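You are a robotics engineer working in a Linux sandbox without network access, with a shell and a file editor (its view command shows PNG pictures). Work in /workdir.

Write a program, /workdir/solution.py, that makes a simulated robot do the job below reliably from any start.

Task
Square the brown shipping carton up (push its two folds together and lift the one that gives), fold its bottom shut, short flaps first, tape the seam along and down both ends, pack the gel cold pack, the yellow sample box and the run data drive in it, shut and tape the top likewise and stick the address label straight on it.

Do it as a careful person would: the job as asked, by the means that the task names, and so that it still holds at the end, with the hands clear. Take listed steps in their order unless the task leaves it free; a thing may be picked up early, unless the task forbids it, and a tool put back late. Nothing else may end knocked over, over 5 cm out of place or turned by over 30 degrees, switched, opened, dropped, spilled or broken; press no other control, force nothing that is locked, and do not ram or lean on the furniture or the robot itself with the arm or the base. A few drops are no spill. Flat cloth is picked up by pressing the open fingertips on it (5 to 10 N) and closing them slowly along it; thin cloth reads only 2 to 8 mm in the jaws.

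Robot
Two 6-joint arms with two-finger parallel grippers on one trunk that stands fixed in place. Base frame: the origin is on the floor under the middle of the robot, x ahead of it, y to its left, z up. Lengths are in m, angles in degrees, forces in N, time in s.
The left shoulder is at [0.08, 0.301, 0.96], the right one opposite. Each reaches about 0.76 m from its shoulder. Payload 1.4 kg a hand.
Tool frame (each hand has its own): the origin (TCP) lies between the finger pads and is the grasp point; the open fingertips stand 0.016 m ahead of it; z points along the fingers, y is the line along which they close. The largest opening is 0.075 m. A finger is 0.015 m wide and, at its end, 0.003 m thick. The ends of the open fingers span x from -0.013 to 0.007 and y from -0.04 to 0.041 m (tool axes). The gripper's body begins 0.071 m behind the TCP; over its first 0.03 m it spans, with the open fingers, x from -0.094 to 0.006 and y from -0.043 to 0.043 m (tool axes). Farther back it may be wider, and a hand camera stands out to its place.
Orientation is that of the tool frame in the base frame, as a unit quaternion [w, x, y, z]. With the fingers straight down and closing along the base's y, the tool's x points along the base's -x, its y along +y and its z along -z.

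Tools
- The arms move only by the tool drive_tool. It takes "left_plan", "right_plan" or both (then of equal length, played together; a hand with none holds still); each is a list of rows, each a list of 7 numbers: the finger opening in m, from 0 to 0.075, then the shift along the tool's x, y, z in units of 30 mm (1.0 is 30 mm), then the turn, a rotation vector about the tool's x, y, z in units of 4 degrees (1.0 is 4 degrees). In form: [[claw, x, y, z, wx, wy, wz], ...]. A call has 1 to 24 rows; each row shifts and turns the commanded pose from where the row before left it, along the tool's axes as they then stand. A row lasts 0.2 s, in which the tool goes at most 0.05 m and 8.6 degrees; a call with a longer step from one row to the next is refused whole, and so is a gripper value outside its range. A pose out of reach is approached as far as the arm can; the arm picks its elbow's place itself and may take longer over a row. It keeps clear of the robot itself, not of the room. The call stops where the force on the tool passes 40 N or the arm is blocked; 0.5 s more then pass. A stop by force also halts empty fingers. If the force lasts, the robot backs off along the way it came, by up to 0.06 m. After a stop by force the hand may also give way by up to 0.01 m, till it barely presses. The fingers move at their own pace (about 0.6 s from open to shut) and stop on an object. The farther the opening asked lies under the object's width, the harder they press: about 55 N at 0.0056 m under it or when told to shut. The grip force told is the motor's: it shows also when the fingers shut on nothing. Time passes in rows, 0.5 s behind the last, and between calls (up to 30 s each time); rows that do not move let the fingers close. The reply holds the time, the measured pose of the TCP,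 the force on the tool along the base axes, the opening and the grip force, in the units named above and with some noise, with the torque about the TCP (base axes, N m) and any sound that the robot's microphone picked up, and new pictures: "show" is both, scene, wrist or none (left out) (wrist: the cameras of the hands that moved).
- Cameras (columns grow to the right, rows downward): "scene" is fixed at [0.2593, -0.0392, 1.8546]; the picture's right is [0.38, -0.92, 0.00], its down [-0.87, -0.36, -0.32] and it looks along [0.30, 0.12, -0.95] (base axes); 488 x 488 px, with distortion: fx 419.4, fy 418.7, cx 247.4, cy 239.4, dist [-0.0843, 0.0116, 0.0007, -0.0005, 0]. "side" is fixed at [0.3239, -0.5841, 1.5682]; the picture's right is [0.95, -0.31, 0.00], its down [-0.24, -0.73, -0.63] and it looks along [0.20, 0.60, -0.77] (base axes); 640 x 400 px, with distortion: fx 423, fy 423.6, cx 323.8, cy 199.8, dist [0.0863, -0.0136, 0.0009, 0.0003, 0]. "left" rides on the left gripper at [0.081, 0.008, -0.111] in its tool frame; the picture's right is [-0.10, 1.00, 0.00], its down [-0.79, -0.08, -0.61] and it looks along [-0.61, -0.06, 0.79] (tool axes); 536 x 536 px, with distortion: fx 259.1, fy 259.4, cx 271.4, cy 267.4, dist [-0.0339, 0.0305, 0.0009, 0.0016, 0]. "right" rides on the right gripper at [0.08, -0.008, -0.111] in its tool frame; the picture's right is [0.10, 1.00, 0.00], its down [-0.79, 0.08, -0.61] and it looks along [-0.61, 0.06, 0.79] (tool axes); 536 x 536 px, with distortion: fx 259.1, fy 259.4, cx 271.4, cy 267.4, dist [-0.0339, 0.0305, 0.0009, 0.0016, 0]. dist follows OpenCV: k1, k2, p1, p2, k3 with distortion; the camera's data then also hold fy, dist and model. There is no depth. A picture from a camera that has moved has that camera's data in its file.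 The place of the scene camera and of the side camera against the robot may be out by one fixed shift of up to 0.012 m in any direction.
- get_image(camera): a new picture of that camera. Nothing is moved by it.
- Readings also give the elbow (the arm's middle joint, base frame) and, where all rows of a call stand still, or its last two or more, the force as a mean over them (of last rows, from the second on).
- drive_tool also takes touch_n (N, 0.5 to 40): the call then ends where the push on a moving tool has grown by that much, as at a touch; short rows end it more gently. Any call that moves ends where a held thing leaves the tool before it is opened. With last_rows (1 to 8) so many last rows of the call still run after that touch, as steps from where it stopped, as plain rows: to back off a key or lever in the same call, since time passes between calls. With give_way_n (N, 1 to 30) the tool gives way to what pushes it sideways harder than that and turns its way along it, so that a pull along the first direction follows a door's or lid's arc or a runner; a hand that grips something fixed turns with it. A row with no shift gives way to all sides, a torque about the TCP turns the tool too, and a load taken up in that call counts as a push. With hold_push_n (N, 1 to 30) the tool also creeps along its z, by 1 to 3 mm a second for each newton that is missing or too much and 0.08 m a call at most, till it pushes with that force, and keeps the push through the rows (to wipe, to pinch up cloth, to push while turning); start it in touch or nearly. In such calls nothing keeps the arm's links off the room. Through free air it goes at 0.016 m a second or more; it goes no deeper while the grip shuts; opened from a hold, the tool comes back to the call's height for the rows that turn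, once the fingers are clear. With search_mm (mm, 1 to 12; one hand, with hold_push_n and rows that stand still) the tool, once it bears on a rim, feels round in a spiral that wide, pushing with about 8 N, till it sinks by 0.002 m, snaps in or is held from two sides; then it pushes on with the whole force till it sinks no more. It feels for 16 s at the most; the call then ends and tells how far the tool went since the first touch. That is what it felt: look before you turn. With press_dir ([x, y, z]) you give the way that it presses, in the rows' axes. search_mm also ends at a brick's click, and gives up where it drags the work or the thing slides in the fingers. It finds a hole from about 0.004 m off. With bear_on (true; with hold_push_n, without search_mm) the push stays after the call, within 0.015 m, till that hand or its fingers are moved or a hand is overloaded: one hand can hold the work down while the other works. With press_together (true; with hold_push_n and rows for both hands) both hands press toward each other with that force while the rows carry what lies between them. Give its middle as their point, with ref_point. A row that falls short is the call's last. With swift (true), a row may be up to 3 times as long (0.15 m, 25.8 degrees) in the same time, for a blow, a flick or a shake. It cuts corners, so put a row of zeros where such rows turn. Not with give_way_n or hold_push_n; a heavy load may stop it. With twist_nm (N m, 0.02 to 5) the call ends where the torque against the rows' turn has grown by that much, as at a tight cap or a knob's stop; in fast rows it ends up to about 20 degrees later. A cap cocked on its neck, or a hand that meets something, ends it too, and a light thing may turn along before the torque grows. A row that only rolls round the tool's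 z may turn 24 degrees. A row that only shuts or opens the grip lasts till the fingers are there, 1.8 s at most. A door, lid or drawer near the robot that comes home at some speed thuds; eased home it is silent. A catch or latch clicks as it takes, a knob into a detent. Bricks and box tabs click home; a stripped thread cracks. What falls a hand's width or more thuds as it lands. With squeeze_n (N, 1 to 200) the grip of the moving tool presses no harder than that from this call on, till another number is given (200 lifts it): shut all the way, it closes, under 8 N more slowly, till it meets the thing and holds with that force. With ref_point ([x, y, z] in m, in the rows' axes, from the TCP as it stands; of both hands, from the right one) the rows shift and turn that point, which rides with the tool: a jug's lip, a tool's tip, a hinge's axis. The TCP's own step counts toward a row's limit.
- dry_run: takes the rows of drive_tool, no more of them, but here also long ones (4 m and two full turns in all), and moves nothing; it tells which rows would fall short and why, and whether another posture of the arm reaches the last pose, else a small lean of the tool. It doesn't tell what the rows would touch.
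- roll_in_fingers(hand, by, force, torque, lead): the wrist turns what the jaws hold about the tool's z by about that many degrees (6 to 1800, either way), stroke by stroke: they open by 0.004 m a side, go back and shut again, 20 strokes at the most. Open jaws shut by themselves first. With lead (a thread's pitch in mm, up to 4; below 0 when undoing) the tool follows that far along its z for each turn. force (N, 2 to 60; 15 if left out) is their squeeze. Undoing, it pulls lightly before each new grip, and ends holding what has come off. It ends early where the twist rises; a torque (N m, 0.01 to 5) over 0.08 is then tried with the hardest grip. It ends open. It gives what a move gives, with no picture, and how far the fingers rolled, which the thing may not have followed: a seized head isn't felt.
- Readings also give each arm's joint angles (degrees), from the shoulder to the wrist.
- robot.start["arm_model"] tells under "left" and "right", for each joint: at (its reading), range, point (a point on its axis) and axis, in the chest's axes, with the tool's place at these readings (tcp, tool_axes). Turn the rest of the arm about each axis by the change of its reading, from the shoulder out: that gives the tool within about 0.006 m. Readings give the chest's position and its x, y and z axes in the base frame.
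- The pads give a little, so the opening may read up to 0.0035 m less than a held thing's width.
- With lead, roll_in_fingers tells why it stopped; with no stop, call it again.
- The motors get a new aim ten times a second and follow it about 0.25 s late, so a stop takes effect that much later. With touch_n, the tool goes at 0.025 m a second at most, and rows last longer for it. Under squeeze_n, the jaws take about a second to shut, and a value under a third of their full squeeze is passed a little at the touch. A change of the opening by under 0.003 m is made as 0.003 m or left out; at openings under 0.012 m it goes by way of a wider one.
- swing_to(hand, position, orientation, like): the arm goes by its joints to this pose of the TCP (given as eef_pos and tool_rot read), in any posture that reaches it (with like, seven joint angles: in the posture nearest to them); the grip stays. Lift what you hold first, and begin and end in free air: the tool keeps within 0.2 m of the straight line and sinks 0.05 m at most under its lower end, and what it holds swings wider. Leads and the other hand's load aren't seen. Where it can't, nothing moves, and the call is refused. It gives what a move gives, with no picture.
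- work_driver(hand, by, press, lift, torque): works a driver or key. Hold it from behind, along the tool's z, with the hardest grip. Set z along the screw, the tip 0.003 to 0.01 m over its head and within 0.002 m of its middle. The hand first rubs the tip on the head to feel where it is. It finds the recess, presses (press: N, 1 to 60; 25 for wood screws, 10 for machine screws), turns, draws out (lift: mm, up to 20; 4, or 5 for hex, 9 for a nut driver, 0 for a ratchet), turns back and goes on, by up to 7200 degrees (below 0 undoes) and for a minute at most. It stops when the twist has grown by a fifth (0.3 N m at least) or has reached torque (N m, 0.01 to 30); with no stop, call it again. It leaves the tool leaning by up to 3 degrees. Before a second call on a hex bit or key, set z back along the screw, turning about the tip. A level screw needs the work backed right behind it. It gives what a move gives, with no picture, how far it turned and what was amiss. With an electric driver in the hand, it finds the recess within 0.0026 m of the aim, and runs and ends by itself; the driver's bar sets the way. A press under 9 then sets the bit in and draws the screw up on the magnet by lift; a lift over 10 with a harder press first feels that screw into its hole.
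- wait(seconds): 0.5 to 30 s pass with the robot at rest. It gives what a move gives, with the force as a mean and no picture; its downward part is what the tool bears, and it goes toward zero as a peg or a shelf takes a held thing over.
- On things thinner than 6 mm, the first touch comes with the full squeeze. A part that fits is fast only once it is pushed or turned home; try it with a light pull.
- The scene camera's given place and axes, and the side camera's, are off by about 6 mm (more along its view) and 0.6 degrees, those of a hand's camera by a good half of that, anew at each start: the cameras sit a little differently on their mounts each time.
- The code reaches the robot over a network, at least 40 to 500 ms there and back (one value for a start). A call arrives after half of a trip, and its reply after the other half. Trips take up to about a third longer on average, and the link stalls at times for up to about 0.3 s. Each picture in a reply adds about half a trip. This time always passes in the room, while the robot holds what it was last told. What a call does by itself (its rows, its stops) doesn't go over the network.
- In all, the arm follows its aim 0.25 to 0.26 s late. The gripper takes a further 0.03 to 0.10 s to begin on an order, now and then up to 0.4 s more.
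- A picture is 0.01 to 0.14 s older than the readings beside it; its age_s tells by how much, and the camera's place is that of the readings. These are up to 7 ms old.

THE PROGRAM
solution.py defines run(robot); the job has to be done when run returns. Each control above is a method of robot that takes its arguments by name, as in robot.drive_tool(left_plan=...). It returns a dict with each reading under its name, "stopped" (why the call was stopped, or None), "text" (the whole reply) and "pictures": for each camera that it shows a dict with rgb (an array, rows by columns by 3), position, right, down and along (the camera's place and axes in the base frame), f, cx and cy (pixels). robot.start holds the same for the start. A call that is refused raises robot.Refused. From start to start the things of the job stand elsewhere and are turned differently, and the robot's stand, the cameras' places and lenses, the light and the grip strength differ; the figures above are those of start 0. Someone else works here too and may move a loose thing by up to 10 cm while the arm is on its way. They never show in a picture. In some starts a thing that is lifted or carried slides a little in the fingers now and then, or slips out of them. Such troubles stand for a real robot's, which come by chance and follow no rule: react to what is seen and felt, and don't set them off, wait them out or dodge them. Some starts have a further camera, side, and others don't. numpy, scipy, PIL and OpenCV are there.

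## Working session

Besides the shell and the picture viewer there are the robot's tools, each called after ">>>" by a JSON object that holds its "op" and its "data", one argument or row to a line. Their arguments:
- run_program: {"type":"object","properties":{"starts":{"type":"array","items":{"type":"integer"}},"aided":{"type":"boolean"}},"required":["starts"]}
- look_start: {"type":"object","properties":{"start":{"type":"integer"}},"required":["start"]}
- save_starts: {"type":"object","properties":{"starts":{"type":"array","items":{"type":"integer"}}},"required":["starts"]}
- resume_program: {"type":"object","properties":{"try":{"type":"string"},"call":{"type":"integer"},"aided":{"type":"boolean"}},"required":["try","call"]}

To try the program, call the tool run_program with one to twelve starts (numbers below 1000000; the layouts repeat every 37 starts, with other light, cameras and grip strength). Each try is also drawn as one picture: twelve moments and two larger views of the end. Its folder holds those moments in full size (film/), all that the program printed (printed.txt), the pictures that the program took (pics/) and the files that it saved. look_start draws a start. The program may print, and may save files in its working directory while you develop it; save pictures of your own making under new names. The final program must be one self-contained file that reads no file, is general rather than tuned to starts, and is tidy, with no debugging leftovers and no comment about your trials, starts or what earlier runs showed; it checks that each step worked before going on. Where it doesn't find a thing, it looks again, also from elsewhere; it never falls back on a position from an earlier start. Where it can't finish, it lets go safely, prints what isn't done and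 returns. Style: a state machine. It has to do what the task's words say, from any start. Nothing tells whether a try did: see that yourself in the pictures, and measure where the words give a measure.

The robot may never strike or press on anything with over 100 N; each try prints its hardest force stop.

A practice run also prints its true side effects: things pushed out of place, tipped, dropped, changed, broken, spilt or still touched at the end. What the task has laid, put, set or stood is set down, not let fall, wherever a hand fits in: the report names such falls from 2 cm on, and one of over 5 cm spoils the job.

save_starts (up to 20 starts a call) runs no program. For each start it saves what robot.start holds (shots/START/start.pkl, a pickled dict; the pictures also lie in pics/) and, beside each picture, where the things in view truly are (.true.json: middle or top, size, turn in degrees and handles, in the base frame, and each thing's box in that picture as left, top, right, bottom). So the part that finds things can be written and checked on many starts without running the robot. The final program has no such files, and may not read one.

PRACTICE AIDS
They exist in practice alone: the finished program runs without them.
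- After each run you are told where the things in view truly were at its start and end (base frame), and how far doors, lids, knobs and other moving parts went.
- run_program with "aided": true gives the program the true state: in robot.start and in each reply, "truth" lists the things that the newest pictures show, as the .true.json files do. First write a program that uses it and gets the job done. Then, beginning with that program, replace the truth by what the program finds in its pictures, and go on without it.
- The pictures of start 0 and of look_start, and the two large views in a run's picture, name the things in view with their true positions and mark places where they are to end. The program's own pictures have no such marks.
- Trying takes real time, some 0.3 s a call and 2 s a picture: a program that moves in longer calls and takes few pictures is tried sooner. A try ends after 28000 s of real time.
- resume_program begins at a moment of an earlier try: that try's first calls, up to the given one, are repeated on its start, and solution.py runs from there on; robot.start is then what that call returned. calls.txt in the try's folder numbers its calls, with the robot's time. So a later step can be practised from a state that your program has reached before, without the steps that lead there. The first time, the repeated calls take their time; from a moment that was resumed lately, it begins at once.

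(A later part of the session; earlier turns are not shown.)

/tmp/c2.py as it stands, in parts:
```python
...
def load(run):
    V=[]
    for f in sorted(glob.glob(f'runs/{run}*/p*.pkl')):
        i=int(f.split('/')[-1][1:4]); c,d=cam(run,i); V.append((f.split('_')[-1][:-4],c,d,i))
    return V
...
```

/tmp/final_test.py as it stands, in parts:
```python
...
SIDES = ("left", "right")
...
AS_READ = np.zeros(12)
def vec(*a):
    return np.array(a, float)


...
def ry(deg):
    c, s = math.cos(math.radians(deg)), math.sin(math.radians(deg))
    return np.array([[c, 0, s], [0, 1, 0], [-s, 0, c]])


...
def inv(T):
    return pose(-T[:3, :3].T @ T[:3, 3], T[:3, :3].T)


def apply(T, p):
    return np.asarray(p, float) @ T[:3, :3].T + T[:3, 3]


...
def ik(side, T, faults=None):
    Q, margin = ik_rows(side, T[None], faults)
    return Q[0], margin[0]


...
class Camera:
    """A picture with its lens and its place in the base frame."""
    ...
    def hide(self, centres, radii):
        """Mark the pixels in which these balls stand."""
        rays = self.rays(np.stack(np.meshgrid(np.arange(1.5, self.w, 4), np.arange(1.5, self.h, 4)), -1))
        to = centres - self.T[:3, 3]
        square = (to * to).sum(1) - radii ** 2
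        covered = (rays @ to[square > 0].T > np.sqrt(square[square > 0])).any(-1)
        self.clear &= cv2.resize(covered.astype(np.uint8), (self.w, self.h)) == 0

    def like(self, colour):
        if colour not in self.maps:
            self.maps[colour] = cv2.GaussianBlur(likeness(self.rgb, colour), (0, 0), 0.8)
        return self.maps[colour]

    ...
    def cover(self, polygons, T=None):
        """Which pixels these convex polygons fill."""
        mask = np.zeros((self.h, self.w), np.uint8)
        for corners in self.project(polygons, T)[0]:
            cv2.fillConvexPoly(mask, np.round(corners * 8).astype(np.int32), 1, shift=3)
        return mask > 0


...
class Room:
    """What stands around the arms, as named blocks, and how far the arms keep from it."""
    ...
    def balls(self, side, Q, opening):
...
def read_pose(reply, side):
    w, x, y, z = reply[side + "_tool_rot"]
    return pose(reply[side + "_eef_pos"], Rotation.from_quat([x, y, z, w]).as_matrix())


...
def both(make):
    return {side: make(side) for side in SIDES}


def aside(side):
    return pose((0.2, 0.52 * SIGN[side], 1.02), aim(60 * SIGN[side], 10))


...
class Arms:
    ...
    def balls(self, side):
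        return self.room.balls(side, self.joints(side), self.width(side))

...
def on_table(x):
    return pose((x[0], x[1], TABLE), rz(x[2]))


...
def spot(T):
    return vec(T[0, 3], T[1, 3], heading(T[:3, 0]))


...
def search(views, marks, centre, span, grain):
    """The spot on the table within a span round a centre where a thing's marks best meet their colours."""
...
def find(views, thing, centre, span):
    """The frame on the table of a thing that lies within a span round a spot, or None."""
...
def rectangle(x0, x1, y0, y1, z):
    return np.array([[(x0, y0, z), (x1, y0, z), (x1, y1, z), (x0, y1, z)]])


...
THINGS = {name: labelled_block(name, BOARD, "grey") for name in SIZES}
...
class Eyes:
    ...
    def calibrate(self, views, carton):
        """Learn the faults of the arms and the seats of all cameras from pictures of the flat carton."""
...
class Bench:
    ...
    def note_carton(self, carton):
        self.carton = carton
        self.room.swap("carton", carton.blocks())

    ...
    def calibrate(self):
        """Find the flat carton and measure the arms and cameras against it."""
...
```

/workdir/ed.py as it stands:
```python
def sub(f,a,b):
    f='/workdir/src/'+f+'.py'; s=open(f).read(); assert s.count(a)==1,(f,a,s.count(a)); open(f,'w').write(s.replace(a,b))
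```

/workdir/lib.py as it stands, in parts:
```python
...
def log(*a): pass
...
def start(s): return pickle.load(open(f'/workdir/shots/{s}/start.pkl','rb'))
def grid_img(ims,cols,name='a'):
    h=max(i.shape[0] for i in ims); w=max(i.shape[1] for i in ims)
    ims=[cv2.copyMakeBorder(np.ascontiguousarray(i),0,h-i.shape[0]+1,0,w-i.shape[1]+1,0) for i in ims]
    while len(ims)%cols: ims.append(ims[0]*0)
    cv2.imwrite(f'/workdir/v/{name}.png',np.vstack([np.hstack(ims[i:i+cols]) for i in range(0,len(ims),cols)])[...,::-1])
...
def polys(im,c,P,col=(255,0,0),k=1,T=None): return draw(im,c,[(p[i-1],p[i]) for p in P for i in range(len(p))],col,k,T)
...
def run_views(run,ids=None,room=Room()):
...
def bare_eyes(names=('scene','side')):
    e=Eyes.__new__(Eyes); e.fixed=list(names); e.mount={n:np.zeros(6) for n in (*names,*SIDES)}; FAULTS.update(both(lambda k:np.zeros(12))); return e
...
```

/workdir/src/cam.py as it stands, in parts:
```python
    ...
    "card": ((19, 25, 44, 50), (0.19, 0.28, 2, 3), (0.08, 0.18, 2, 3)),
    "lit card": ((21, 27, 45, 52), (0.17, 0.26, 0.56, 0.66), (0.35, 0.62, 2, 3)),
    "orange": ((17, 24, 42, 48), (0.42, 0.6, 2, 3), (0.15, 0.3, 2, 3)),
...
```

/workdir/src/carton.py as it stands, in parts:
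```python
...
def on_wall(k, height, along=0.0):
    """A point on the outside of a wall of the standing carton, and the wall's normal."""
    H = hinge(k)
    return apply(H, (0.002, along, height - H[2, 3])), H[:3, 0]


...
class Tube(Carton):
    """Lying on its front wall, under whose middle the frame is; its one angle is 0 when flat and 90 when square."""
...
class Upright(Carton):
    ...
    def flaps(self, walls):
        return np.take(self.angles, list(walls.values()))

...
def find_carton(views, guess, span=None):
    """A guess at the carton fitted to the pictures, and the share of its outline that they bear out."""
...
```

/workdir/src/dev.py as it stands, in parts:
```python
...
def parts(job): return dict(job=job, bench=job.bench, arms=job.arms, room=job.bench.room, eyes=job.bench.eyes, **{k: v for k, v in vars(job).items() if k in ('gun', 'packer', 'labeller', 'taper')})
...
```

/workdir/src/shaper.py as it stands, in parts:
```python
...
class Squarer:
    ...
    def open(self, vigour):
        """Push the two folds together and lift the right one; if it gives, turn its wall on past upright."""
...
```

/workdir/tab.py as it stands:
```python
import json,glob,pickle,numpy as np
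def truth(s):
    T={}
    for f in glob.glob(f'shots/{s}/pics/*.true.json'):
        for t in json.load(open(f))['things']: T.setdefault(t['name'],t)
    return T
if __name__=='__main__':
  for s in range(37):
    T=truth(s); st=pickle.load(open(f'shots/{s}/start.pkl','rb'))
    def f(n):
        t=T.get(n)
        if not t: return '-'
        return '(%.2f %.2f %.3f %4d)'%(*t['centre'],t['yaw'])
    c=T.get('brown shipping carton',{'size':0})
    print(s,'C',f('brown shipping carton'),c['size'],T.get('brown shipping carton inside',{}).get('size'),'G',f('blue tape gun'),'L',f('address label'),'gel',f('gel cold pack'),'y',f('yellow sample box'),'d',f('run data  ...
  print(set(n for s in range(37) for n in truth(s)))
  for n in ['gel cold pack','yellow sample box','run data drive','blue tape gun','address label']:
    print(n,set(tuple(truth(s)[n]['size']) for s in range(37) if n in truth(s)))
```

```bash
cd /workdir && cat >> lib.py <<'E'
def final_views(run,lo,hi,room=Room(),opening=.075):
    """views of a final-build run; hand joints from the camera's pose, the other arm taken as aside"""
    V=[]; st=start(0)
    for f in sorted(glob.glob(f'/workdir/runs/{run}/pics/*.png')):
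        i,n=f.split('/')[-1][:-4].split('_'); i=int(i)
        if not lo<=i<=hi: continue
        d=json.load(open(f[:-3]+'json')); d['rgb']=cv2.imread(f)[...,::-1].copy(); q=both(lambda k:ik(k,aside(k),AS_READ)[0])
        if n in SIDES: q[n]=ik(n,Camera(d).T@inv(inv(read_pose(st,n))@Camera(st['pictures'][n]).T),AS_READ)[0]
        c=Camera(d,n,q.get(n)); c.i=i
        for k in SIDES: b=room.balls(k,q[k],opening); c.hide(b[0][0],b[1]+(.001 if k==n else .006))
        V.append(c)
    return V
E
cat > /tmp/t.py <<'E'
from lib import *
R='102_start262'; th=THINGS['flat carton']
for lo,hi in ((4,46),(48,93),(94,138)):
    e=bare_eyes(); V=final_views(R,lo,hi); H=[v for v in V if v.name in SIDES]; X=[v for v in V if v.name not in SIDES]
    F=find(X[:2],th,vec(.45,.1,0),vec(.25,.3,70)); G=find(X[2:],th,spot(F),vec(.12,.12,30))
    e.calibrate(H+X[2:],F); print(len(H),spot(F),spot(G),e.last[1],e.last[0][:3])
    e=bare_eyes()
    for v in V: v.T=v.given
    x,s=search(H+X[2:],th.marks,spot(F),vec(.06,.06,10),th.grain)
    e.calibrate(H+X[2:],on_table(x)); print('   ',x,s,e.last[1],e.last[0][:3],e.last[0][27:])
ims=[polys(polys(v.rgb.copy(),v,apply(F,th.parts[0][1]),T=v.given),v,apply(on_table(e.last[0]),th.parts[0][1]),(0,255,0)) for v in X[2:]]
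grid_img(ims,2)
E
./p /tmp/t.py
```

```text
14 [ 0.506  0.201 -1.289] [ 0.505  0.201 -1.132] 0.8783625730994152 [ 0.49   0.169 -0.909]
    [0.488 0.154 0.258] 0.8576627769271219 0.8767441860465116 [ 0.49   0.169 -0.894] [-0.004  0.001  0.001 -0.432 -0.047 -0.23   0.002  0.005  0.003 -0.397  0.17   0.02   0.001  0.004  0.002 -0.536 -0.004  0.029  0.002  0.002 -0.001 -0.268 -0.026  0.07 ]
14 [ 0.506  0.202 -1.222] [ 0.506  0.201 -1.256] 0.8618266978922716 [ 0.488  0.17  -0.758]
    [ 0.493  0.157 -0.624] 0.8511716641212695 0.8633177570093458 [ 0.488  0.17  -0.767] [-0.004  0.001  0.001 -0.44  -0.129 -0.246  0.003  0.006  0.002 -0.428  0.182 -0.038 -0.001  0.004  0.001 -0.428  0.18   0.207  0.002  0.002 -0.001 -0.246 -0.068  0.081]
14 [ 0.506  0.201 -1.125] [ 0.506  0.201 -1.21 ] 0.8514619883040936 [ 0.488  0.17  -0.832]
    [0.493 0.154 0.687] 0.8519771561734729 0.854630715123095 [ 0.488  0.17  -0.77 ] [-0.004  0.001  0.001 -0.437 -0.112 -0.221  0.003  0.006  0.002 -0.432  0.191 -0.033 -0.001  0.004  0.002 -0.438  0.172  0.2    0.002  0.002 -0.001 -0.258 -0.096  0.063]
```

View /workdir/v/a.png

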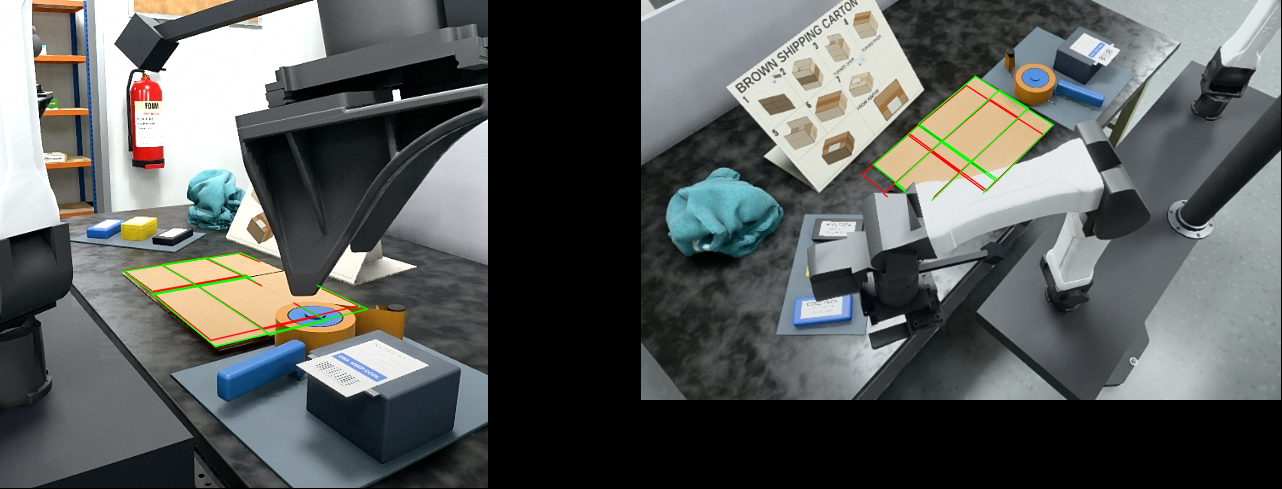

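```bash
cd /workdir && cat > /tmp/t.py <<'E'
from lib import *
R='102_start262'; th=THINGS['flat carton']
M=[v for v in run_views('103_start262',range(1,19)) if v.name not in SIDES]
for lo,hi in ((4,46),(48,93),(94,138)):
    e=bare_eyes(); X=[v for v in final_views(R,lo,hi) if v.name not in SIDES]
    for v,m in zip(X,M): v.clear=m.clear
    F=find(X[:2],th,vec(.45,.1,0),vec(.25,.3,70)); G=find(X[2:],th,spot(F),vec(.12,.12,30)); print(spot(F),spot(G))
def change(before,after,polygons):
    pairs=np.hstack([[a.like("lit card")[m],b.like("lit card")[m]] for a,b in zip(before,after) for m in [a.cover(polygons)&a.clear&b.clear]])
    return (np.abs(pairs[0]-pairs[1])>0.6).sum()/(pairs.max(0).sum()+100)
out=[]
for r in sorted(glob.glob('runs/*/log.txt'))[-110:]:
    r=r.split('/')[1]; L=[l for l in open(f'runs/{r}/log.txt') if l.startswith('carton [')]
    if not L: continue
    ids=[int(f.split('/')[-1][1:4]) for f in glob.glob(f'runs/{r}/p0[01]*_s*.pkl')]; side=bool(glob.glob(f'runs/{r}/p00*_side.pkl')); ids=sorted(ids)[:4 if side else 2]
    X=run_views(r,ids); n=len(X)//2; x=eval(L[0][7:].split(']')[0]+']')
    out.append((round(change(X[:n],X[n:],apply(on_table(x),rectangle(-.2,.2,-.35,.18,0))),3),r,len(L)))
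print(sorted(out)[-8:],len(out))
E
./p /tmp/t.py
```

```text
[ 0.506  0.158 -1.195] [ 0.506  0.201 -1.269]
[ 0.506  0.202 -1.14 ] [ 0.506  0.201 -1.27 ]
[ 0.506  0.201 -1.13 ] [ 0.506  0.181 -1.336]
[(np.float64(0.001), '101_start236', 1), (np.float64(0.001), '101_start238', 1), (np.float64(0.001), '101_start242', 1), (np.float64(0.002), '077_start39', 1), (np.float64(0.002), '087_start153', 1), (np.float64(0.002), '091_start177', 1), (np.float64(0.002), '101_start245', 1), (np.float64(0.006), '081_start88', 1)] 79
```

```bash
cd /workdir && cat > /tmp/e.py <<'E'
from ed import sub
sub('see','''def search(views, marks''','''def changed(before, after, colour, polygons):
    """Whether a colour has come or gone within these polygons between two looks of the fixed cameras."""
    old, new = np.hstack([np.array([a.like(colour), b.like(colour)])[:, a.cover(polygons) & a.clear & b.clear]
                          for a, b in zip(before, after)])
    return (np.abs(new - old) > 0.6).sum() > 0.05 * np.maximum(old, new).sum() + 5


def search(views, marks''')
sub('bench','''            again = find(after, THINGS["flat carton"], spot(carton), vec(0.12, 0.12, 30))
            log('carton', spot(carton), again is not None and spot(again)) #D
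            if (again is None or np.abs(again - carton)[:2, 3].max() < 0.006) and self.eyes.calibrate(views + after, carton):
                self.note_carton(find_carton(views + after, Tube(spot(carton), (2,)))[0])
''','''            shifted = changed(before, after, "lit card", apply(carton, rectangle(-0.2, 0.2, -0.35, 0.18, 0)))
            log('carton', spot(carton), shifted) #D
            if not shifted and self.eyes.calibrate(views + after, carton):
                self.note_carton(find_carton(views + after, Tube(spot(carton), (2,)), vec(0.05, 0.05, 8))[0])
''')
sub('shaper','''    def touch(self, box, walls, side, angle, locking=False):
''','''    @staticmethod
    def props(box, walls, side):
        """A flap that has yielded much sooner than the other can't hold against it; its hand props the wall instead."""
        least = max(box.flaps(walls).min(), 0)
        return least < 40 and box.angles[walls[side]] > least + 20

    def touch(self, box, walls, side, angle, locking=False):
        if self.props(box, walls, side):
            return box.touch(*on_wall(walls[side], 0.032))
''')
sub('shaper','''        starts = rests = box.flaps(walls)
''','''        starts = rests = box.flaps(walls)
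        bending = np.array([not self.props(box, walls, side) for side in walls])
''')
sub('shaper','''ry(10 - angle) for side, angle in zip(walls, angles)}''','''ry(lean) for side, lean in zip(walls, bending * (10 - angles))}''')
sub('shaper','''reached = angles + np.degrees(''','''reached = angles + bending * np.degrees(''')
sub('shaper','''        rests = np.maximum(rests, 0.72 * reached - 18)
''','''        reached = bending * reached
        rests = np.maximum(rests, 0.72 * reached - 18)
''')
E
PYTHONPATH=. python3 /tmp/e.py; cat src/x1.py | head -20; cat b.sh; cat src/taper.py
```

```text
def square(job):
    s, arms, b = job.squarer, job.arms, job.bench
    for ll, rl, dn in TRIALS:
        def at(z, force=0.0, gap=0.0, rise=0.0):
            y = -0.123 - math.sqrt(0.17 ** 2 - (z + 0.006) ** 2)
            down = (0, 0) if rise else (3 + (dn - 3) * (not gap), -0.5 if z else 2.5)
            return {"left": s.hand("left", s.finger("left", 0.123 + gap, rise, ll), 0.9 * force, down[0]),
                    "right": s.hand("right", s.finger("right", y - gap, z + rise, 200 * z + rl), force, down[1])}
        arms.claw = both(lambda side: 0.0); out = []
        try:
            arms.go({side: T for side, (T, _) in at(0, 0, 0.008, 0.08).items()})
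            arms.settle({side: T for side, (T, _) in at(0, 0, 0.008, 0.03).items()})
            arms.move(at(0, 0, 0.012), 0.006)
            for f, z in ((9, 0), (12, 0.003), (13, 0.014), (15, .016), (17, .016), (19, .016), (21, .016), (23, .016), (25, .016)):
                arms.move(at(z, f), 0.01, 2)
                if z > 0.01:
                    arms.call('get_image', camera='side'); T = DEV['T']
                    a = 180 - T['back wall']['now']; out.append('%d:%.1f/%d' % (f, a, 1000 * (T['back wall']['centre'][2] - .752)))
                    if a > 3.5: break
            arms.move(both(lambda side: [at(*st)[side] for st in ((0.003, 9), (0, 0), (0, 0, 0.012, 0.01), (0, 0, 0.012, 0.08))]), 0.01)
#!/bin/sh
# b.sh [extra files]: dev build with logging
cd /workdir/src; cat $(cat order) dev.py > ../solution.py; cd ..; [ $# -gt 0 ] && cat "$@" >> solution.py; python3 -m py_compile solution.py


# In the frame of the gun's handle: balls that fill the gun, its roller, and two ways to hold it. The hand reaches
# the gun where it lies only the natural way, and can point it down only when holding it the other way round.
GUN_BALLS = np.array([(-0.045, 0, 0, 0.022), (0, 0, 0, 0.02), (0.05, 0, 0, 0.025), (0.19, -0.008, 0, 0.032),
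                      (0.228, -0.028, 0.011, 0.019), (0.228, -0.028, -0.011, 0.019)]
                     + [(0.13 + 0.025 * cos(a), 0.027 + 0.025 * sin(a), 0, 0.033) for a in range(0, 360, 72)])
ROLLER, ROLLER_RADIUS = vec(0.236, -0.033, 0), 0.012
NATURAL = pose((0.012, 0, -0.008), axes((0, 0, -1), (-1, 0, 0)))
REVERSED = pose((0.03, 0, -0.008), axes((0, 0, -1), (1, 0, 0)))


class Gun:
    """Takes the tape gun up and lays it down with the right hand."""

    LEANS = (0, 7, -7, 14, -14, 20, -20)
    MIDDLE = pose((0.094, 0.017, 0))
    SWERVES = ((0, 0), (0.02, -10), (0.03, -18), (0.03, 15))
    MOST_DROOP = 20

    def __init__(self, bench):
        self.bench, self.arms, self.room = bench, bench.arms, bench.room
        self.home, self.park, self.returns = None, None, 0

    @staticmethod
    def hold(F, grasp, lean):
        return F @ pose((0, 0, 0.034 + abs(sin(lean)) * (0.08 if lean < 0 else 0.03)), rx(lean)) @ grasp

    def ratings(self, F, grasp):
        """For each lean of the hand, how well it gets at the gun in each of these frames."""
        stacks = [[pose(z * UP) @ self.hold(F, grasp, lean) for z in (0, 0.07)] for lean in self.LEANS]
        return np.array([rate(self.room, "right", stack, 0.05, touch=(), skip=("table", "tape gun", "tool board")) - abs(lean) / 60
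                         for stack, lean in zip(stacks, self.LEANS)])

    def find_park(self):
        """A place at the tool board, far from the work, where the gun can be held both ways."""
        board = self.bench.places["tool board"]
        spots = grid(np.arange(-0.132, 0.21, 0.012), np.arange(-0.07, 0.22, 0.012), np.r_[-110:-35:6, 50:125:6])
        shape = np.array([(x + r * cos(a), y + r * sin(a), 0) for x, y, _, r in GUN_BALLS for a in range(0, 360, 60)])
        left = (shape @ spins(2, spots[:, 2]).transpose(0, 2, 1))[..., 1].max(1) + spots[:, 1]
        costs = 4 * np.maximum(left - 0.2, 0) + 0.45 * (spots[:, 0] < -0.001)
        spots = np.array([spot(board @ F) for F in frames(spots)])
        value = np.min([self.ratings(frames(spots), grasp).max(0) for grasp in (NATURAL, REVERSED)], 0)
        value = np.minimum(value, self.bench.floor_room(spots, shape, 0, ("tape gun", "tool board")) / 0.02)
        best = np.argmax(value - costs)
        log('park', spots[best], value[best], left[best]) #D
        self.home, self.park = self.bench.places["tape gun"], on_table(spots[best])

    def take(self, grasp):
        arms, F = self.arms, self.bench.places["tape gun"]
        ratings = self.ratings(F[None], grasp)
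        needs(ratings.max(), "take the tape gun")
        T = F @ pose((0, 0, 0.034), rx(self.LEANS[ratings.argmax()])) @ grasp
        arms.claw["right"] = 0.05
        self.bench.approach({"right": moved(T, 0.07 * UP)}, "tape gun")
        arms.settle({"right": moved(T, 0.045 * UP)})
        arms.settle({"right": T})
        if grasp is REVERSED:
            grasp = grasp @ pose(self.seen_shift(inv(F @ pose(0.034 * UP)) @ T, (0.008, 0.008, 0.008, 0.5, 0.5, 0.5))[:3] * (-1, 0, -1))
        arms.grip("right", 0.0, squeeze_n=200)
        log('gun width', arms.width('right')) #D
        if not 0.016 < arms.width("right") < 0.03:
            arms.grip("right", 0.05)
            raise Again("the tape gun wasn't gripped")
        self.note_grasp(grasp)
        arms.move({"right": moved(T, 0.08 * UP)}, 0.012)

    def in_hand(self):
        return "right" in self.bench.held

    def grasp(self):
        return inv(self.bench.held["right"][1]) if self.in_hand() else REVERSED

    def note_grasp(self, grasp):
        self.bench.take_up("right", "tape gun", inv(grasp), GUN_BALLS, 4.3, (0.11, 0.005, 0), ROLLER)

    def seen_shift(self, grasp, spread):
        """How far the gun is off a grasp, by the hub of its roll; the hand sees this only the other way round."""
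        view, T = self.bench.eyes.look("right")[0], self.arms.at("right")
        hub = apply(inv(grasp), THINGS["tape gun"].parts[0][1] - 0.034 * UP)
        x, _, share = fit_edges(lambda x: [(view, view.T, "shiny blue", apply(T @ nudge(x), hub))],
                                np.zeros(6), spread, (60, 40, 25, 12, 6, 4, 3))
        if np.abs(x / vec(.002, .002, .002, 1, 1, 1)).max() > 1 or share < 0.9: log('gun shift', (x[:3] * 1000).round(), x[3:].round(1), share) #D
        return x * (share > 0.55)

    def measure(self):
        """See how the gun has slid and swung in the fingers."""
        self.arms.carry("right")
        before, shift = self.droop(), self.seen_shift(self.grasp(), (0.008, 0.004, 0.002, 0.5, 6, 0.5))
        self.note_grasp(self.grasp() @ inv(nudge(shift)) if shift.any() else self.seek_grasp())
        if self.droop() > max(self.MOST_DROOP, before + 15):
            raise Again("the tape gun has swung down in the fingers")

    def seek_grasp(self):
        """Of all the ways in which the gun may hang in the fingers, the one in which its roll best covers its colours."""
        view, T, roll = self.bench.eyes.look("right")[0], self.arms.at("right"), disc(0.13, 0.027, 0.024, 0.052)
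        grasps = [self.grasp()] + [pose((x, 0, -0.004), ry(-droop) @ REVERSED[:3, :3])
                                   for x, droop in grid(np.arange(-0.056, 0.06, 0.007), range(-24, 109, 3))]
        gain, rim = (view.like("orange") + view.like("blue") - 0.4 * (1 - view.like("white"))) * view.clear, prism(roll, -0.024)
        scores = np.array([gain[view.cover(apply(F, roll)) | view.cover(apply(F, rim))].sum() for F in T @ np.linalg.inv(grasps)])
        log('!! seek grasp', scores[0], scores.max(), grasps[scores.argmax()][:3, 2:].T.ravel()) #D
        return grasps[scores.argmax() if scores.max() > max(300, 1.6 * scores[0]) else 0]

    def droop(self):
        """By how many degrees the gun's nose has sunk in the fingers."""
        x, _, z = self.grasp()[:3, 2]
        return heading((-z, x))

    def lay(self, F):
        """Lay the gun down in a frame on the table; if it lies elsewhere, it is taken up first."""
        if not self.in_hand():
            ends = np.array([self.bench.places["tape gun"], F])
            self.take(max((NATURAL, REVERSED), key=lambda grasp: self.ratings(ends, grasp).max(0).min()))
        (self.lower_by_nose if self.droop() > self.MOST_DROOP else self.lower)(F, self.grasp())
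        self.bench.let_go("right", 0.05)
        self.bench.note("tape gun", F)
        self.arms.move({"right": moved(self.arms.at("right"), 0.07 * UP)})

    def lower(self, F, grasp):
        arms, T = self.arms, self.hold(F, grasp, self.LEANS[self.ratings(F[None], grasp).argmax()])
        arms.go({"right": moved(T, 0.08 * UP)}, 0.7)
        arms.move({"right": moved(T, 0.025 * UP)}, 0.012)
        if arms.at("right")[2, 3] > T[2, 3] + 0.042:
            raise Again("something lies under the tape gun")
        arms.settle({"right": moved(T, 0.025 * UP)}, 0.005)
        arms.move({"right": moved(T, -0.004 * UP)}, 0.006)

    def lower_by_nose(self, F, grasp):
        """Set the nose of the drooping gun down, and sink the hand round it, so that the gun swings back in the fingers."""
        nose, dip = vec(0.24, 0, -0.029), self.droop() - self.MOST_DROOP
        arc = [F @ pose(nose + 0.034 * UP, ry(angle)) @ pose(-nose) @ grasp for angle in np.linspace(dip, -2, 8)]
        self.arms.go({"right": moved(arc[0], 0.06 * UP)}, 0.7)
        self.bench.peek('over') #D
        self.arms.move({"right": [pose(T[:3, 3], arc[0][:3, :3]) for T in arc]}, 0.008)
        self.bench.peek('down') #D
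        if self.arms.at("right")[2, 3] > arc[-1][2, 3] + 0.04:
            raise Again("the tape gun wouldn't lie down")

    def put_back(self):
        """True if the gun then lies where it was first taken from. It swerves a little if the feeder is in the way."""
        if self.home is None:
            return True
        if not self.in_hand():
            self.bench.sight("tape gun", "right")
        places = [self.home @ self.MIDDLE @ pose((0, y, 0), rz(turn)) @ inv(self.MIDDLE) for y, turn in self.SWERVES]
        gaps = [self.room.distance(apply(F, GUN_BALLS[:, :3] + 0.034 * UP), ("table", "tool board", "tape gun")).min() for F in places]
        places = [F for F, gap in zip(places, gaps) if gap >= min(0.04, max(gaps))]
        F, self.returns = places[self.returns % len(places)], self.returns + 1
        self.lay(F)
        x, y, turn = spot(inv(self.home @ self.MIDDLE) @ self.bench.sight("tape gun", "right") @ self.MIDDLE)
        log('gun back', x, y, turn, np.array(gaps)) #D
        return math.hypot(x, y) < 0.04 and abs(turn) < 25


class Taper:
    """Lays one strip from the right end wall over the seam and down the left one, the left hand holding the carton."""

    WALL, DOWN, PRESS = END + ROLLER_RADIUS, -0.058, 5.0
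    # The ways to lean the gun at each end (along the seam, across it), and how well each is liked.
    FIRST = {(-30, 0): 1.0, (-18, 0): 0.95, (-7, 0): 0.9, (3, 0): 0.4}
    LAST = {(60, 0): 1.0, (54, 0): 0.95, (54, 6): 0.9, (54, 12): 0.85, (50, 12): 0.4}
    RISE = [(-WALL - 0.015, DOWN), (-WALL, 0.014), (-0.05, 0.012)]
    FALL = [(0.12, 0.012), (WALL + 0.005, 0.014), (WALL, DOWN)]
    HEARD = {"right end": 2, "seam": 7, "left end": 2}

    def __init__(self, bench, gun):
        self.bench, self.arms, self.room, self.gun = bench, bench.arms, bench.room, gun
        self.rips, self.misses = Counter(), 0

    def gun_at(self, B, y, z, tilt, skew):
        """The tool pose that has the roller so far along the seam and so high over the top; after a miss, a little aside."""
        x = (0, 0.007, -0.007)[self.misses % 3]
        return B @ pose((x, y, TOP + z), ry(skew) @ rx(-tilt) @ axes((-1, 0, 0), (0, 0, -1))) @ pose(-ROLLER) @ self.gun.grasp()

    @staticmethod
    def seam(first, last):
        """The roller's way over most of the top, while the gun swings from its first lean to its last."""
        return [(-0.06 + 0.173 * t, 0.012, *(first + (last * (1, 0.5) - first) * t)) for t in np.linspace(0, 1, 7)]

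    def armed(self):
        """The room as it is with the gun in the hand."""
        room = self.room.empty_handed()
        room.drop("tape gun", "carton")
        room.load["right"] = np.column_stack([apply(inv(self.gun.grasp()), GUN_BALLS[:, :3]), GUN_BALLS[:, 3]])
        return room

    def reach(self, B, path, leans):
        """For each way to lean the gun, how well it follows a path in each of these frames of the carton."""
        values = np.array([rate(self.armed(), "right", [self.gun_at(B, *point, *lean) for point in path], 0.022, skip=("table",))
                           for lean in leans])
        return np.minimum(values, values * vec(*leans.values())[:, None])

    def limits(self, spots):
        B = frames(spots) @ pose(self.bench.carton.HEIGHT * UP)
        return np.minimum(self.reach(B, self.RISE, self.FIRST).max(0), self.reach(B, self.FALL, self.LAST).max(0))

    def plan(self, box):
        """Rating, the gun's leans at both ends, the left hand's pose on both flaps, and its touch beside the seam."""
        room, B, box = self.armed(), box.frame, box._replace(angles=(90,) * 4)
        values, leans, guns = [], [], []
        for path, options in ((self.RISE, self.FIRST), (self.FALL, self.LAST)):
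            ratings = self.reach(B[None], path, options)
            values.append(ratings.max())
            leans.append(vec(*list(options)[ratings.argmax()]))
            guns.append([room.posed("right", self.gun_at(B, *point, *leans[-1]), 0.022) for point in path])
        options = grid((0.08, 0.05, 0.02), range(-15, 61, 15), (-20, 0, 20), (0, 180))
        clamps = np.array([B @ tip_at((0, y, TOP + 0.003), aim(yaw - 90, pitch, roll)) for y, pitch, yaw, roll in options])
        ratings = rate(room, "left", [pose(0.09 * UP) @ clamps, clamps, clamps], 0.07, [box.blocks()] * 3, guns[0])
        clamp = np.argmax(ratings + options[:, 0] - np.abs(options[:, 1] - 15) / 400 - np.abs(options[:, 2]) / 200)
        stay = box.touch(vec(0.066, 0.015, TOP), UP)
        passing = [room.posed("right", self.gun_at(B, *point), 0.022) for point in self.seam(*leans)[:5:2]]
        R, value, _ = candidates(room, "left", [stay] * 6, clamps[clamp][:3, :3], cornered, guns[1] + passing)
        return min(*values, ratings[clamp], value[0]), leans, clamps[clamp], (stay, R[0])

    def tape(self):
        arms, box, B = self.arms, self.bench.carton, self.bench.carton.frame
        value, (first, last), clamp, (stay, R) = self.plan(box)
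        needs(value, "tape the carton")
        along, self.rips = B[:3, 1], Counter()
        arms.claw["left"] = 0.07
        self.bench.approach({"left": moved(clamp, 0.09 * UP), "right": self.gun_at(B, -self.WALL - 0.025, self.DOWN, *first)})
        self.shut(clamp)
        self.bench.note_carton(box._replace(angles=(90,) * 4))
        self.gun.measure()
        self.skip([(-self.WALL - 0.012, self.DOWN, *first)])
        self.roll("right end", [(-self.WALL, z, *first) for z in (self.DOWN, -0.035, -0.012)], along)
        self.skip([(-self.WALL - 0.004, 0.0, *first), (-self.WALL - 0.002, 0.017, *first), (-0.114, 0.017, *first)])
        self.roll("seam", [(y, 0.012, *first) for y in (-0.114, -0.09, -0.06)], -UP)
        arms.move({"left": [clamp, moved(clamp, 0.04 * UP)]})
        arms.claw["left"] = 0.0
        arms.go({"left": stay.off(0.025).pose(R)}, 0.7)
        arms.move({"left": [stay.pose(R), stay.pressed(R, 8)]}, 0.01)
        self.roll("seam", self.seam(first, last), -UP)
        self.skip([(0.125, 0.017, *last), (self.WALL + 0.005, 0.012, *last), (self.WALL + 0.005, -0.012, *last)])
        arms.move({"left": (stay.pose(R), 2.5 * along - 17 * UP)}, 0.01)
        self.roll("left end", [(self.WALL, z, *last) for z in (-0.012, -0.035, self.DOWN)], -along)
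        arms.move({"right": self.gun_at(B, self.WALL + 0.02, self.DOWN, *last)}, 0.01)
        arms.move({"left": [stay.pose(R), stay.off(0.04).pose(R)]}, 0.012)
        log('rips', dict(self.rips), *DEV.pop('roll'), first, last) #D

    def holds(self):
        """Whether tape is seen on each face; on one that can't be seen, it must have been heard to run off the roll."""
        bench, box = self.bench, self.bench.carton
        for side in SIDES:
            if not shows_tape(bench.views, box, side + " end"):
                bench.views += bench.look_at(apply(box.frame, TAPED[side + " end"][1]), [side], 0.3, 35 - 45 * SIGN[side], 25)
        seen = {face: shows_tape(bench.views, box, face) for face in TAPED}
        log('tape seen', *[(shows_tape(bench.views, box, face), shows_tape.last)[1] for face in TAPED]) #D
        taped = all(self.rips[face] >= self.HEARD[face] if seen[face] is None else seen[face] for face in TAPED)
        self.misses += not taped
        return taped

    def shut(self, clamp):
        """Press both long flaps down with the open fingers of the left hand."""
        for height in (0.07, 0.05, 0.035, 0.02, 0.005, -0.006, -0.006, -0.006):
            self.arms.follow({"left": moved(clamp, height * UP)}, 22)
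            self.bench.peek(height, height < 0) #D
        if self.arms.left_over({"left": clamp})["left"][2] < -0.015:
            self.arms.move({"left": moved(clamp, 0.09 * UP)})
            raise Again("the long flaps wouldn't shut")

    def roll(self, face, path, way):
        """Press the roller on a face and run it along a path."""
        arms, B, steer = self.arms, self.bench.carton.frame, 0.0
        self.gun.measure()
        DEV.setdefault('roll', []).append('|') #D
        for point in [path[0], *path, path[-1]]:
            arms.heard.clear()
            T = self.gun_at(B, *point)
            astray = arms.push({"right": moved(T, steer * B[:3, 0])}, {"right": way}, self.PRESS, self.PRESS)["right"]
            steer = np.clip(steer + 0.5 * arms.left_over({"right": T})["right"] @ B[:3, 0], -0.012, 0.012)
            DEV.setdefault('roll', []).append('%d/%d%s' % (astray * 1000, arms.left_over({"right": T})["right"] @ B[:3, 0] * -1000, '*' * ' '.join(arms.heard).count('rip') + '!' * ' '.join(arms.heard).count('snap'))) #D
            self.rips[face] += any("rip" in sound for sound in arms.heard)
            if abs(astray) > 0.025 and point is not path[-1]:
                arms.move({"right": moved(T, -0.03 * way), "left": moved(arms.at("left"), 0.07 * UP)})
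                raise Again("the tape gun missed the carton")
            self.bench.peek('roll %.3f %.3f %d: %d' % (*point[:3], len(arms.heard))) #D
        arms.push({"right": moved(T, steer * B[:3, 0])}, {"right": way}, 0, 0)

    def skip(self, path):
        """Take the roller along a path without pressing."""
        stages = [self.gun_at(self.bench.carton.frame, *point) for point in path]
        self.arms.move({"right": stages}, 0.01)
        self.arms.settle({"right": stages[-1]}, 0.004, 1)
        self.bench.peek('skip %.3f %.3f' % path[-1][:2]) #D
```

```bash
cd /workdir && cat src/packer.py
```

```text
class Packer:
    """Packs with the left hand: the two flat things on each other at the far wall, the yellow box at the near one."""

    LOWER, UPPER, BESIDE = (0.034, -0.002), (0.034, 0.013), (-0.034, 0.002)
    FLOOR = 0.007 - Upright.HEIGHT
    OPEN_TIPS = np.array([(x, y, 0.016) for x in (-0.013, 0.007) for y in (-0.04, 0.04)])
    GRASPS = grid(range(-60, 61, 10), range(-10, 11, 5), (0, 180))
    ENTRIES = grid((90, -90), range(-15, 16, 5), range(-12, 13, 4), range(-30, 31, 15), (-15, 0, 15))

    def __init__(self, bench):
        self.bench, self.arms, self.room = bench, bench.arms, bench.room
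        self.packed, self.tops = [], {}
        self.entries = {up: np.array([rz(turn) @ rx(tilt + more_tilt * up ** 2) @ aim(0, pitch + more_pitch * up ** 2)
                                      for turn, pitch, tilt, more_pitch, more_tilt in self.ENTRIES]) for up in (1, 0.75, 0.5, 0.25, 0)}

    def plan_pick(self, name):
        """Rating, the tool pose to grip a thing in, and the frame that the thing takes between the jaws.
        The taller a thing, the less it may be gripped aslant, or it won't lie down flat in the carton."""
        F, (pitch, tilt, roll) = self.bench.places[name], self.GRASPS.T
        R = np.array([rx(t) @ aim(0, p, r) for p, t, r in self.GRASPS])
        height = BOARD + 0.004 + np.maximum(SIZES[name][2] - 0.002, -(self.OPEN_TIPS @ R.transpose(0, 2, 1))[..., 2].min(1))
        T = F @ poses(np.outer(height, UP), R)
        value = rate(self.room, "left", [T, pose(0.07 * UP) @ T], 0.075, touch=("table", "goods board"), skip=(name,))
        i = np.argmax(3 * np.minimum(value, 0.4) - np.abs(pitch) / 80 - np.abs(tilt) / 20 - np.abs(ik_rows("left", T)[0][:, 5]) / 2000)
        rating = min(value[i] - abs(tilt[i]) / 50, 1.5 - abs(pitch[i]) * SIZES[name][2])
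        return rating, T[i], F @ pose(height[i] * UP, rx(tilt[i])) @ pose(-height[i] * UP)

    def plan_place(self, box, seat, height, upward=-UP):
        """Rating and the hand's way down to a height over a seat; upward is the held thing's top in the tool frame."""
        end, top = vec(*seat, self.FLOOR + height), vec(seat[0] / 2, seat[1], 0.2)
        stacks = [box.frame @ poses(end + (top - end) * up, R) for up, R in self.entries.items()]
        value = rate(self.room.empty_handed(), "left", stacks, 0.066, [box.blocks()] * 5, touch=("table",))
        slant = np.degrees(np.arccos(np.clip(self.entries[0][:, 2] @ upward, -1, 1)))
        i = np.argmax(np.minimum(value, 0.5) - slant / 80 - np.abs(self.ENTRIES[:, 3:]).sum(1) / 500)
        return value[i], [stack[i] for stack in stacks]

    def plan_shift(self, box, seat):
        """Rating, and the poses of the shut fingers on a packed thing at either end of the gap between the short flaps."""
        x, pitches = 0.94 * seat[0], {"left": (0, -8, 8), "right": (20, 12, 22)}
        ends = both(lambda side: np.array([box.frame @ tip_at((x, 0.0145 + 0.01 * SIGN[side] - pitch / 1150, -0.004), aim(-90, pitch))
                                           for pitch in pitches[side]]))
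        value = rate(self.room, "left", [pose(z * UP) @ T for T in ends.values() for z in (0, 0.15)], 0.0, skip=("carton",))
        return value.max(), both(lambda side: ends[side][value.argmax()])

    def rating(self, box):
        return min(3.5 * self.plan_place(box, self.LOWER, 0.026)[0], 3.5 * self.plan_place(box, self.BESIDE, 0.042)[0],
                   1.5 * self.plan_shift(box, self.UPPER)[0])

    def contents(self):
        """What is in the carton, with anything that slipped out of the fingers over it."""
        for name in SIZES:
            place = inv(self.bench.carton.frame) @ self.bench.places[name]
            if name not in self.packed and (np.abs(place[:2, 3]) < (0.06, 0.09)).all():
                self.packed.append(name)
                self.room.drop(name)
        return self.packed

    def see_tops(self):
        """From over the open carton, see where the two things lie that reach up into the swing of the short flaps."""
        upper, B = [name for name in self.packed if name != "yellow sample box"][-1], self.bench.carton.frame
        self.arms.go({"left": self.plan_place(self.bench.carton, self.UPPER, 0.044)[1][0]})
        views = self.bench.eyes.look("left")
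        for name, (x, y), top in ((upper, self.UPPER, 0.049), ("yellow sample box", self.BESIDE, 0.047)):
            half_hidden = labelled_block(name, top - SIZES[name][2], "card")._replace(least=0.4)
            F = find(views, half_hidden, spot(B @ pose((1.06 * x, y / 2, 0), rz(90))), vec(0.015, 0.03, 10))
            self.tops[name] = vec(x, y / 2 if F is None else (inv(B) @ F)[1, 3])
            log('upper', name, F is not None, self.tops[name]) #D

    def jutting(self, side):
        """How far the goods reach from the middle toward one end, and which of them does."""
        return max((SIZES[name][0] / 2 + SIGN[side] * y, name) for name, (_, y) in self.tops.items())

    def shift(self, side, allowed):
        """Slide a thing away from one end: the upper one is too long for both short flaps to be bent past it where it lies."""
        arms, (jut, name) = self.arms, self.jutting(side)
        value, ends = self.plan_shift(self.bench.carton, self.tops[name])
        needs(value, "make room for a flap")
        stroke = np.clip(jut - allowed + 0.007, 0.01, 0.023)
        self.tops[name][1] -= SIGN[side] * stroke
        start, end = ends[side], blend(ends[side], ends[other_side(side)], stroke / 0.023)
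        force = 1.5 * unit((end - start)[:3, 3]) - 3 * UP
        self.bench.stand_aside("right")
        arms.claw["left"] = 0.0
        self.bench.approach({"left": moved(start, 0.15 * UP)})
        arms.settle({"left": moved(start, 0.1 * UP)})
        arms.move({"left": [start, (start, -3 * UP)]}, 0.012)
        self.told(name) #D
        arms.move({"left": [(start, force), (end, force)]}, 0.008)
        self.told(name) #D
        arms.move({"left": [end, moved(end, 0.15 * UP)]})

    def fetch(self):
        """Take the next thing that is within reach; if none is, draw the nearest one closer."""
        name = max((name for name in SIZES if name not in self.packed), key=lambda name: min(self.plan_pick(name)[0], 0.2))
        self.bench.sight(name, "left")
        if self.plan_pick(name)[0] > 0.15:
            self.pick(name)
        else:
            self.drag(name)

    def drag(self, name):
        """Slide a thing that lies too far off toward the shoulder, under the fingertips."""
        arms, room, F = self.arms, self.room.empty_handed(), self.bench.places[name]
        way, top = unit(vec(0.06, 0.3, TABLE) - F[:3, 3]), apply(F, (0, 0, BOARD + SIZES[name][2]))
        start, end = Touch(top + 0.008 * way, UP), Touch(top + 0.098 * way, UP)
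        room.drop(name)
        R, value, _ = candidates(room, "left", [start.off(0.04), start, end], arms.at("left")[:3, :3], end_on)
        needs(value[0], "take the " + name)
        arms.claw["left"] = 0.0
        self.bench.approach({"left": start.off(0.04).pose(R[0])}, name)
        arms.settle({"left": start.off(0.02).pose(R[0])})
        arms.move({"left": [start.pose(R[0]), start.pressed(R[0], 5), *((touch.pose(R[0]), 3 * way - 5 * UP) for touch in (start, end)),
                            end.pose(R[0]), end.off(0.04).pose(R[0])]}, 0.009)
        self.bench.note(name, moved(F, 0.09 * way))

    def pick(self, name):
        arms, (_, T, F), (length, width, height) = self.arms, self.plan_pick(name), SIZES[name]
        arms.claw["left"] = 0.075
        self.bench.approach({"left": moved(T, 0.07 * UP)}, name)
        arms.settle({"left": moved(T, 0.045 * UP)})
        arms.settle({"left": T})
        arms.grip("left", 0.0, squeeze_n=12)
        arms.hold(0.5)
        log('pick', name, _, (inv(F) @ T)[:3, 2], 'width', arms.width('left')) #D
        if abs(arms.width("left") - width) > 0.007:
            arms.grip("left", 0.075, squeeze_n=200)
            raise Again("the %s wasn't gripped" % name)
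        middle = vec(0, 0, BOARD + height / 2)
        self.bench.take_up("left", name, inv(T) @ F, [(x * length, 0, middle[2], 0.03) for x in (-0.3, 0, 0.3)], 1.0, middle)
        arms.move({"left": moved(T, 0.07 * UP)}, 0.012)

    def place(self):
        arms, (name, held) = self.arms, self.bench.held["left"]
        under = sum(SIZES[other][2] for other in self.packed if "yellow sample box" not in (name, other))
        seat = self.BESIDE if name == "yellow sample box" else self.UPPER if under else self.LOWER
        value, path = self.plan_place(self.bench.carton, seat, under + inv(held)[2, 3] - BOARD, held[:3, 2])
        needs(value, "pack the carton")
        self.bench.approach({"left": path[0]})
        arms.settle({"left": path[0]})
        arms.move({"left": path[1:3]}, 0.015)
        arms.settle({"left": path[3]})
        arms.move({"left": [path[4], (path[4], -2 * UP)]}, 0.008)
        self.bench.peek('down'); self.told(name) #D
        self.bench.let_go("left", 0.068)
        self.packed.append(name)
        arms.move({"left": path[3::-1]})
        self.told(name) #D

    def put_back(self):
        if "left" in self.bench.held:
            name, held = self.bench.held["left"]
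            T = self.bench.places[name] @ inv(held)
            self.arms.go({"left": moved(T, 0.07 * UP)})
            self.arms.move({"left": T}, 0.012)
            self.bench.let_go("left", 0.075)
            self.arms.move({"left": moved(T, 0.07 * UP)})


class Labeller:
    """Lifts the label off its feeder by a corner and sticks it on the near long flap, along the seam."""

    OPTIONS = grid((-75, -62, -88, -50, 62, 50, 75), (68, 60, 52))
    PINCHES = np.array([pose((-0.047, -0.028 * np.sign(yaw), 0), aim(yaw, pitch, 90 * np.sign(yaw))) for yaw, pitch in OPTIONS])
    DABS = ((0.025, 0), (-0.035, 0.018), (-0.035, -0.018), (0.035, -0.018), (0.035, 0.018), (0, 0))

    def __init__(self, bench):
        self.bench, self.arms, self.room = bench, bench.arms, bench.room
        self.pinch = None

    @staticmethod
    def back(T, by, up=0.0):
        """Tool poses drawn back level, against the way that the fingers point."""
        T, way = T.copy(), T[..., :2, 2]
        T[..., :2, 3] -= by * way / np.linalg.norm(way, axis=-1, keepdims=True)
        return pose(up * UP) @ T

    def plan_draw(self):
        """Rating, the best pinch in the label's frame, and the hand's way: before the label, at it, and off the feeder."""
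        F, (yaw, pitch) = moved(self.bench.places["address label"], LABEL_HEIGHT * UP), self.OPTIONS.T
        stacks = [F @ pose((-out, 0, up)) @ self.PINCHES for out, up in ((0, 0), (0.01, 0.02), (0.01, 0.05), (0.01, 0.1))]
        stacks.insert(0, self.back(stacks[0], 0.04))
        value = rate(self.room, "right", stacks, 0.045, touch=("address label",))
        i = np.argmax(np.minimum(value, 0.3) + pitch / 80 - (yaw > 0) / 10 - np.abs(np.abs(yaw) - 70) / 500)
        return value[i], self.PINCHES[i], [stack[i] for stack in stacks]

    @staticmethod
    def seat(pinch):
        return pose((-0.042, 0, TOP), rz(90 * np.sign(pinch[1, 3])))

    def plan(self, box, pinch):
        """Rating, the right hand's pose with the label in its seat, and the left hand's touches with its orientation."""
        room, T = self.room.empty_handed(), box.frame @ self.seat(pinch) @ pinch
        stacks = [self.back(T[None], *shift) for shift in ((0, 0.1), (0, 0.008), (0.05, 0.016))]
        reach = rate(room, "right", stacks, 0.015, skip=("carton",))[0]
        dabs = [box.touch(apply(self.seat(pinch), (*point, 0)), UP) for point in self.DABS]
        others = [room.posed("right", stacks[i][0]) for i in (1, 2, 2, 2)]
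        R, value, _ = candidates(room, "left", dabs[:4], self.arms.at("left")[:3, :3], end_on, others)
        return min(reach, value[0]), T, dabs, R[0]

    def hold(self, pinch):
        self.pinch = pinch
        self.bench.take_up("right", "label", inv(pinch), [(x, 0, z, 0.04) for x, z in ((-0.02, -0.015), (0.015, -0.035))])

    def draw(self):
        """Lift the label till it comes off, at which it slides out and turns a little."""
        arms = self.arms
        self.bench.sight("address label", "right")
        value, pinch, path = self.plan_draw()
        needs(value, "take the label")
        arms.claw["right"] = 0.045
        self.bench.approach({"right": path[0]}, "address label")
        arms.settle({"right": path[0]})
        arms.settle({"right": path[1]})
        arms.grip("right", 0.0, squeeze_n=30)
        arms.hold(0.5)
        self.told('pinched') #D
        for T in path[2:]:
            arms.move({"right": T}, 0.008)
        self.told('out') #D
        self.hold(pose(1.16 * pinch[:3, 3], rz(-4 * np.sign(pinch[1, 3])) @ pinch[:3, :3]))

    def on_feeder(self):
        place = spot(self.bench.places["address label"])
        return find(self.bench.overview_of("address label"), THINGS["address label"], place, vec(0.03, 0.03, 20)) is not None

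    def on_carton(self):
        """The frame in which the label lies on the carton, against that of its seat, or None."""
        B = self.bench.carton.frame
        seat = B @ self.seat(self.pinch)
        for swerve, dip in ((0, 60), (30, 50)):
            views = self.bench.look_at(seat[:3, 3], ["left"], 0.3, swerve, dip) + self.bench.eyes.overview()
            for view in views:
                view.clear &= ~view.cover(apply(B, plate(0.05, 2 * END, TOP)))
            F = find(views, laid_label(np.sign(self.pinch[1, 3])), spot(seat), vec(0.03, 0.02, 30))
            log('label seen', F is not None and spot(inv(seat) @ F), find.last[1], find.last[3]); self.told('true') #D
            if F is not None:
                return inv(on_table(spot(seat))) @ F
        return None

    def lay(self, slack):
        """Let the label down till it lies flat in the parted jaws; it holds only once pressed. Lift it again if it is askew."""
        arms, (value, T, _, _) = self.arms, self.plan(self.bench.carton, self.pinch)
        needs(value, "stick the label on")
        arms.claw["right"] = 0.0
        self.bench.approach({"right": self.back(T, 0, 0.1)})
        arms.settle({"right": self.back(T, 0, 0.1)})
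        arms.move({"right": self.back(T, 0, 0.008)}, 0.008)
        arms.carry("right")
        arms.grip("right", 0.012)
        miss = self.on_carton()
        if miss is not None and (np.abs(spot(miss)) < slack * vec(0.02, 0.006, 3)).all():
            return True
        arms.grip("right", 0.0)
        arms.move({"right": self.back(T, 0, 0.1)}, 0.008)
        self.hold(self.pinch if miss is None else inv(miss) @ self.pinch)
        if miss is None and self.on_feeder():
            self.bench.let_go("right", 0.045)
        return False

    def stick(self):
        """Hold the label down with the left hand while the right one leaves it, then press it on all over."""
        arms, (_, T, dabs, R) = self.arms, self.plan(self.bench.carton, self.pinch)
        arms.claw["left"] = 0.0
        arms.go({"left": dabs[0].off(0.03).pose(R)}, 0.7)
        arms.move({"left": [dabs[0].pose(R), dabs[0].pressed(R, 8)]}, 0.008)
        if "right" in self.bench.held:
            self.bench.let_go("right", 0.015)
            arms.move({"right": [self.back(T, 0.01, 0.014), self.back(T, 0.05, 0.016)]}, 0.008)
        presses = [[dab.off(0.02).pose(R), dab.pose(R), *[dab.pressed(R, 8)] * 3, dab.pose(R), dab.off(0.02).pose(R)] for dab in dabs]
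        arms.move({"left": sum(presses, [])[5:]}, 0.012)
```

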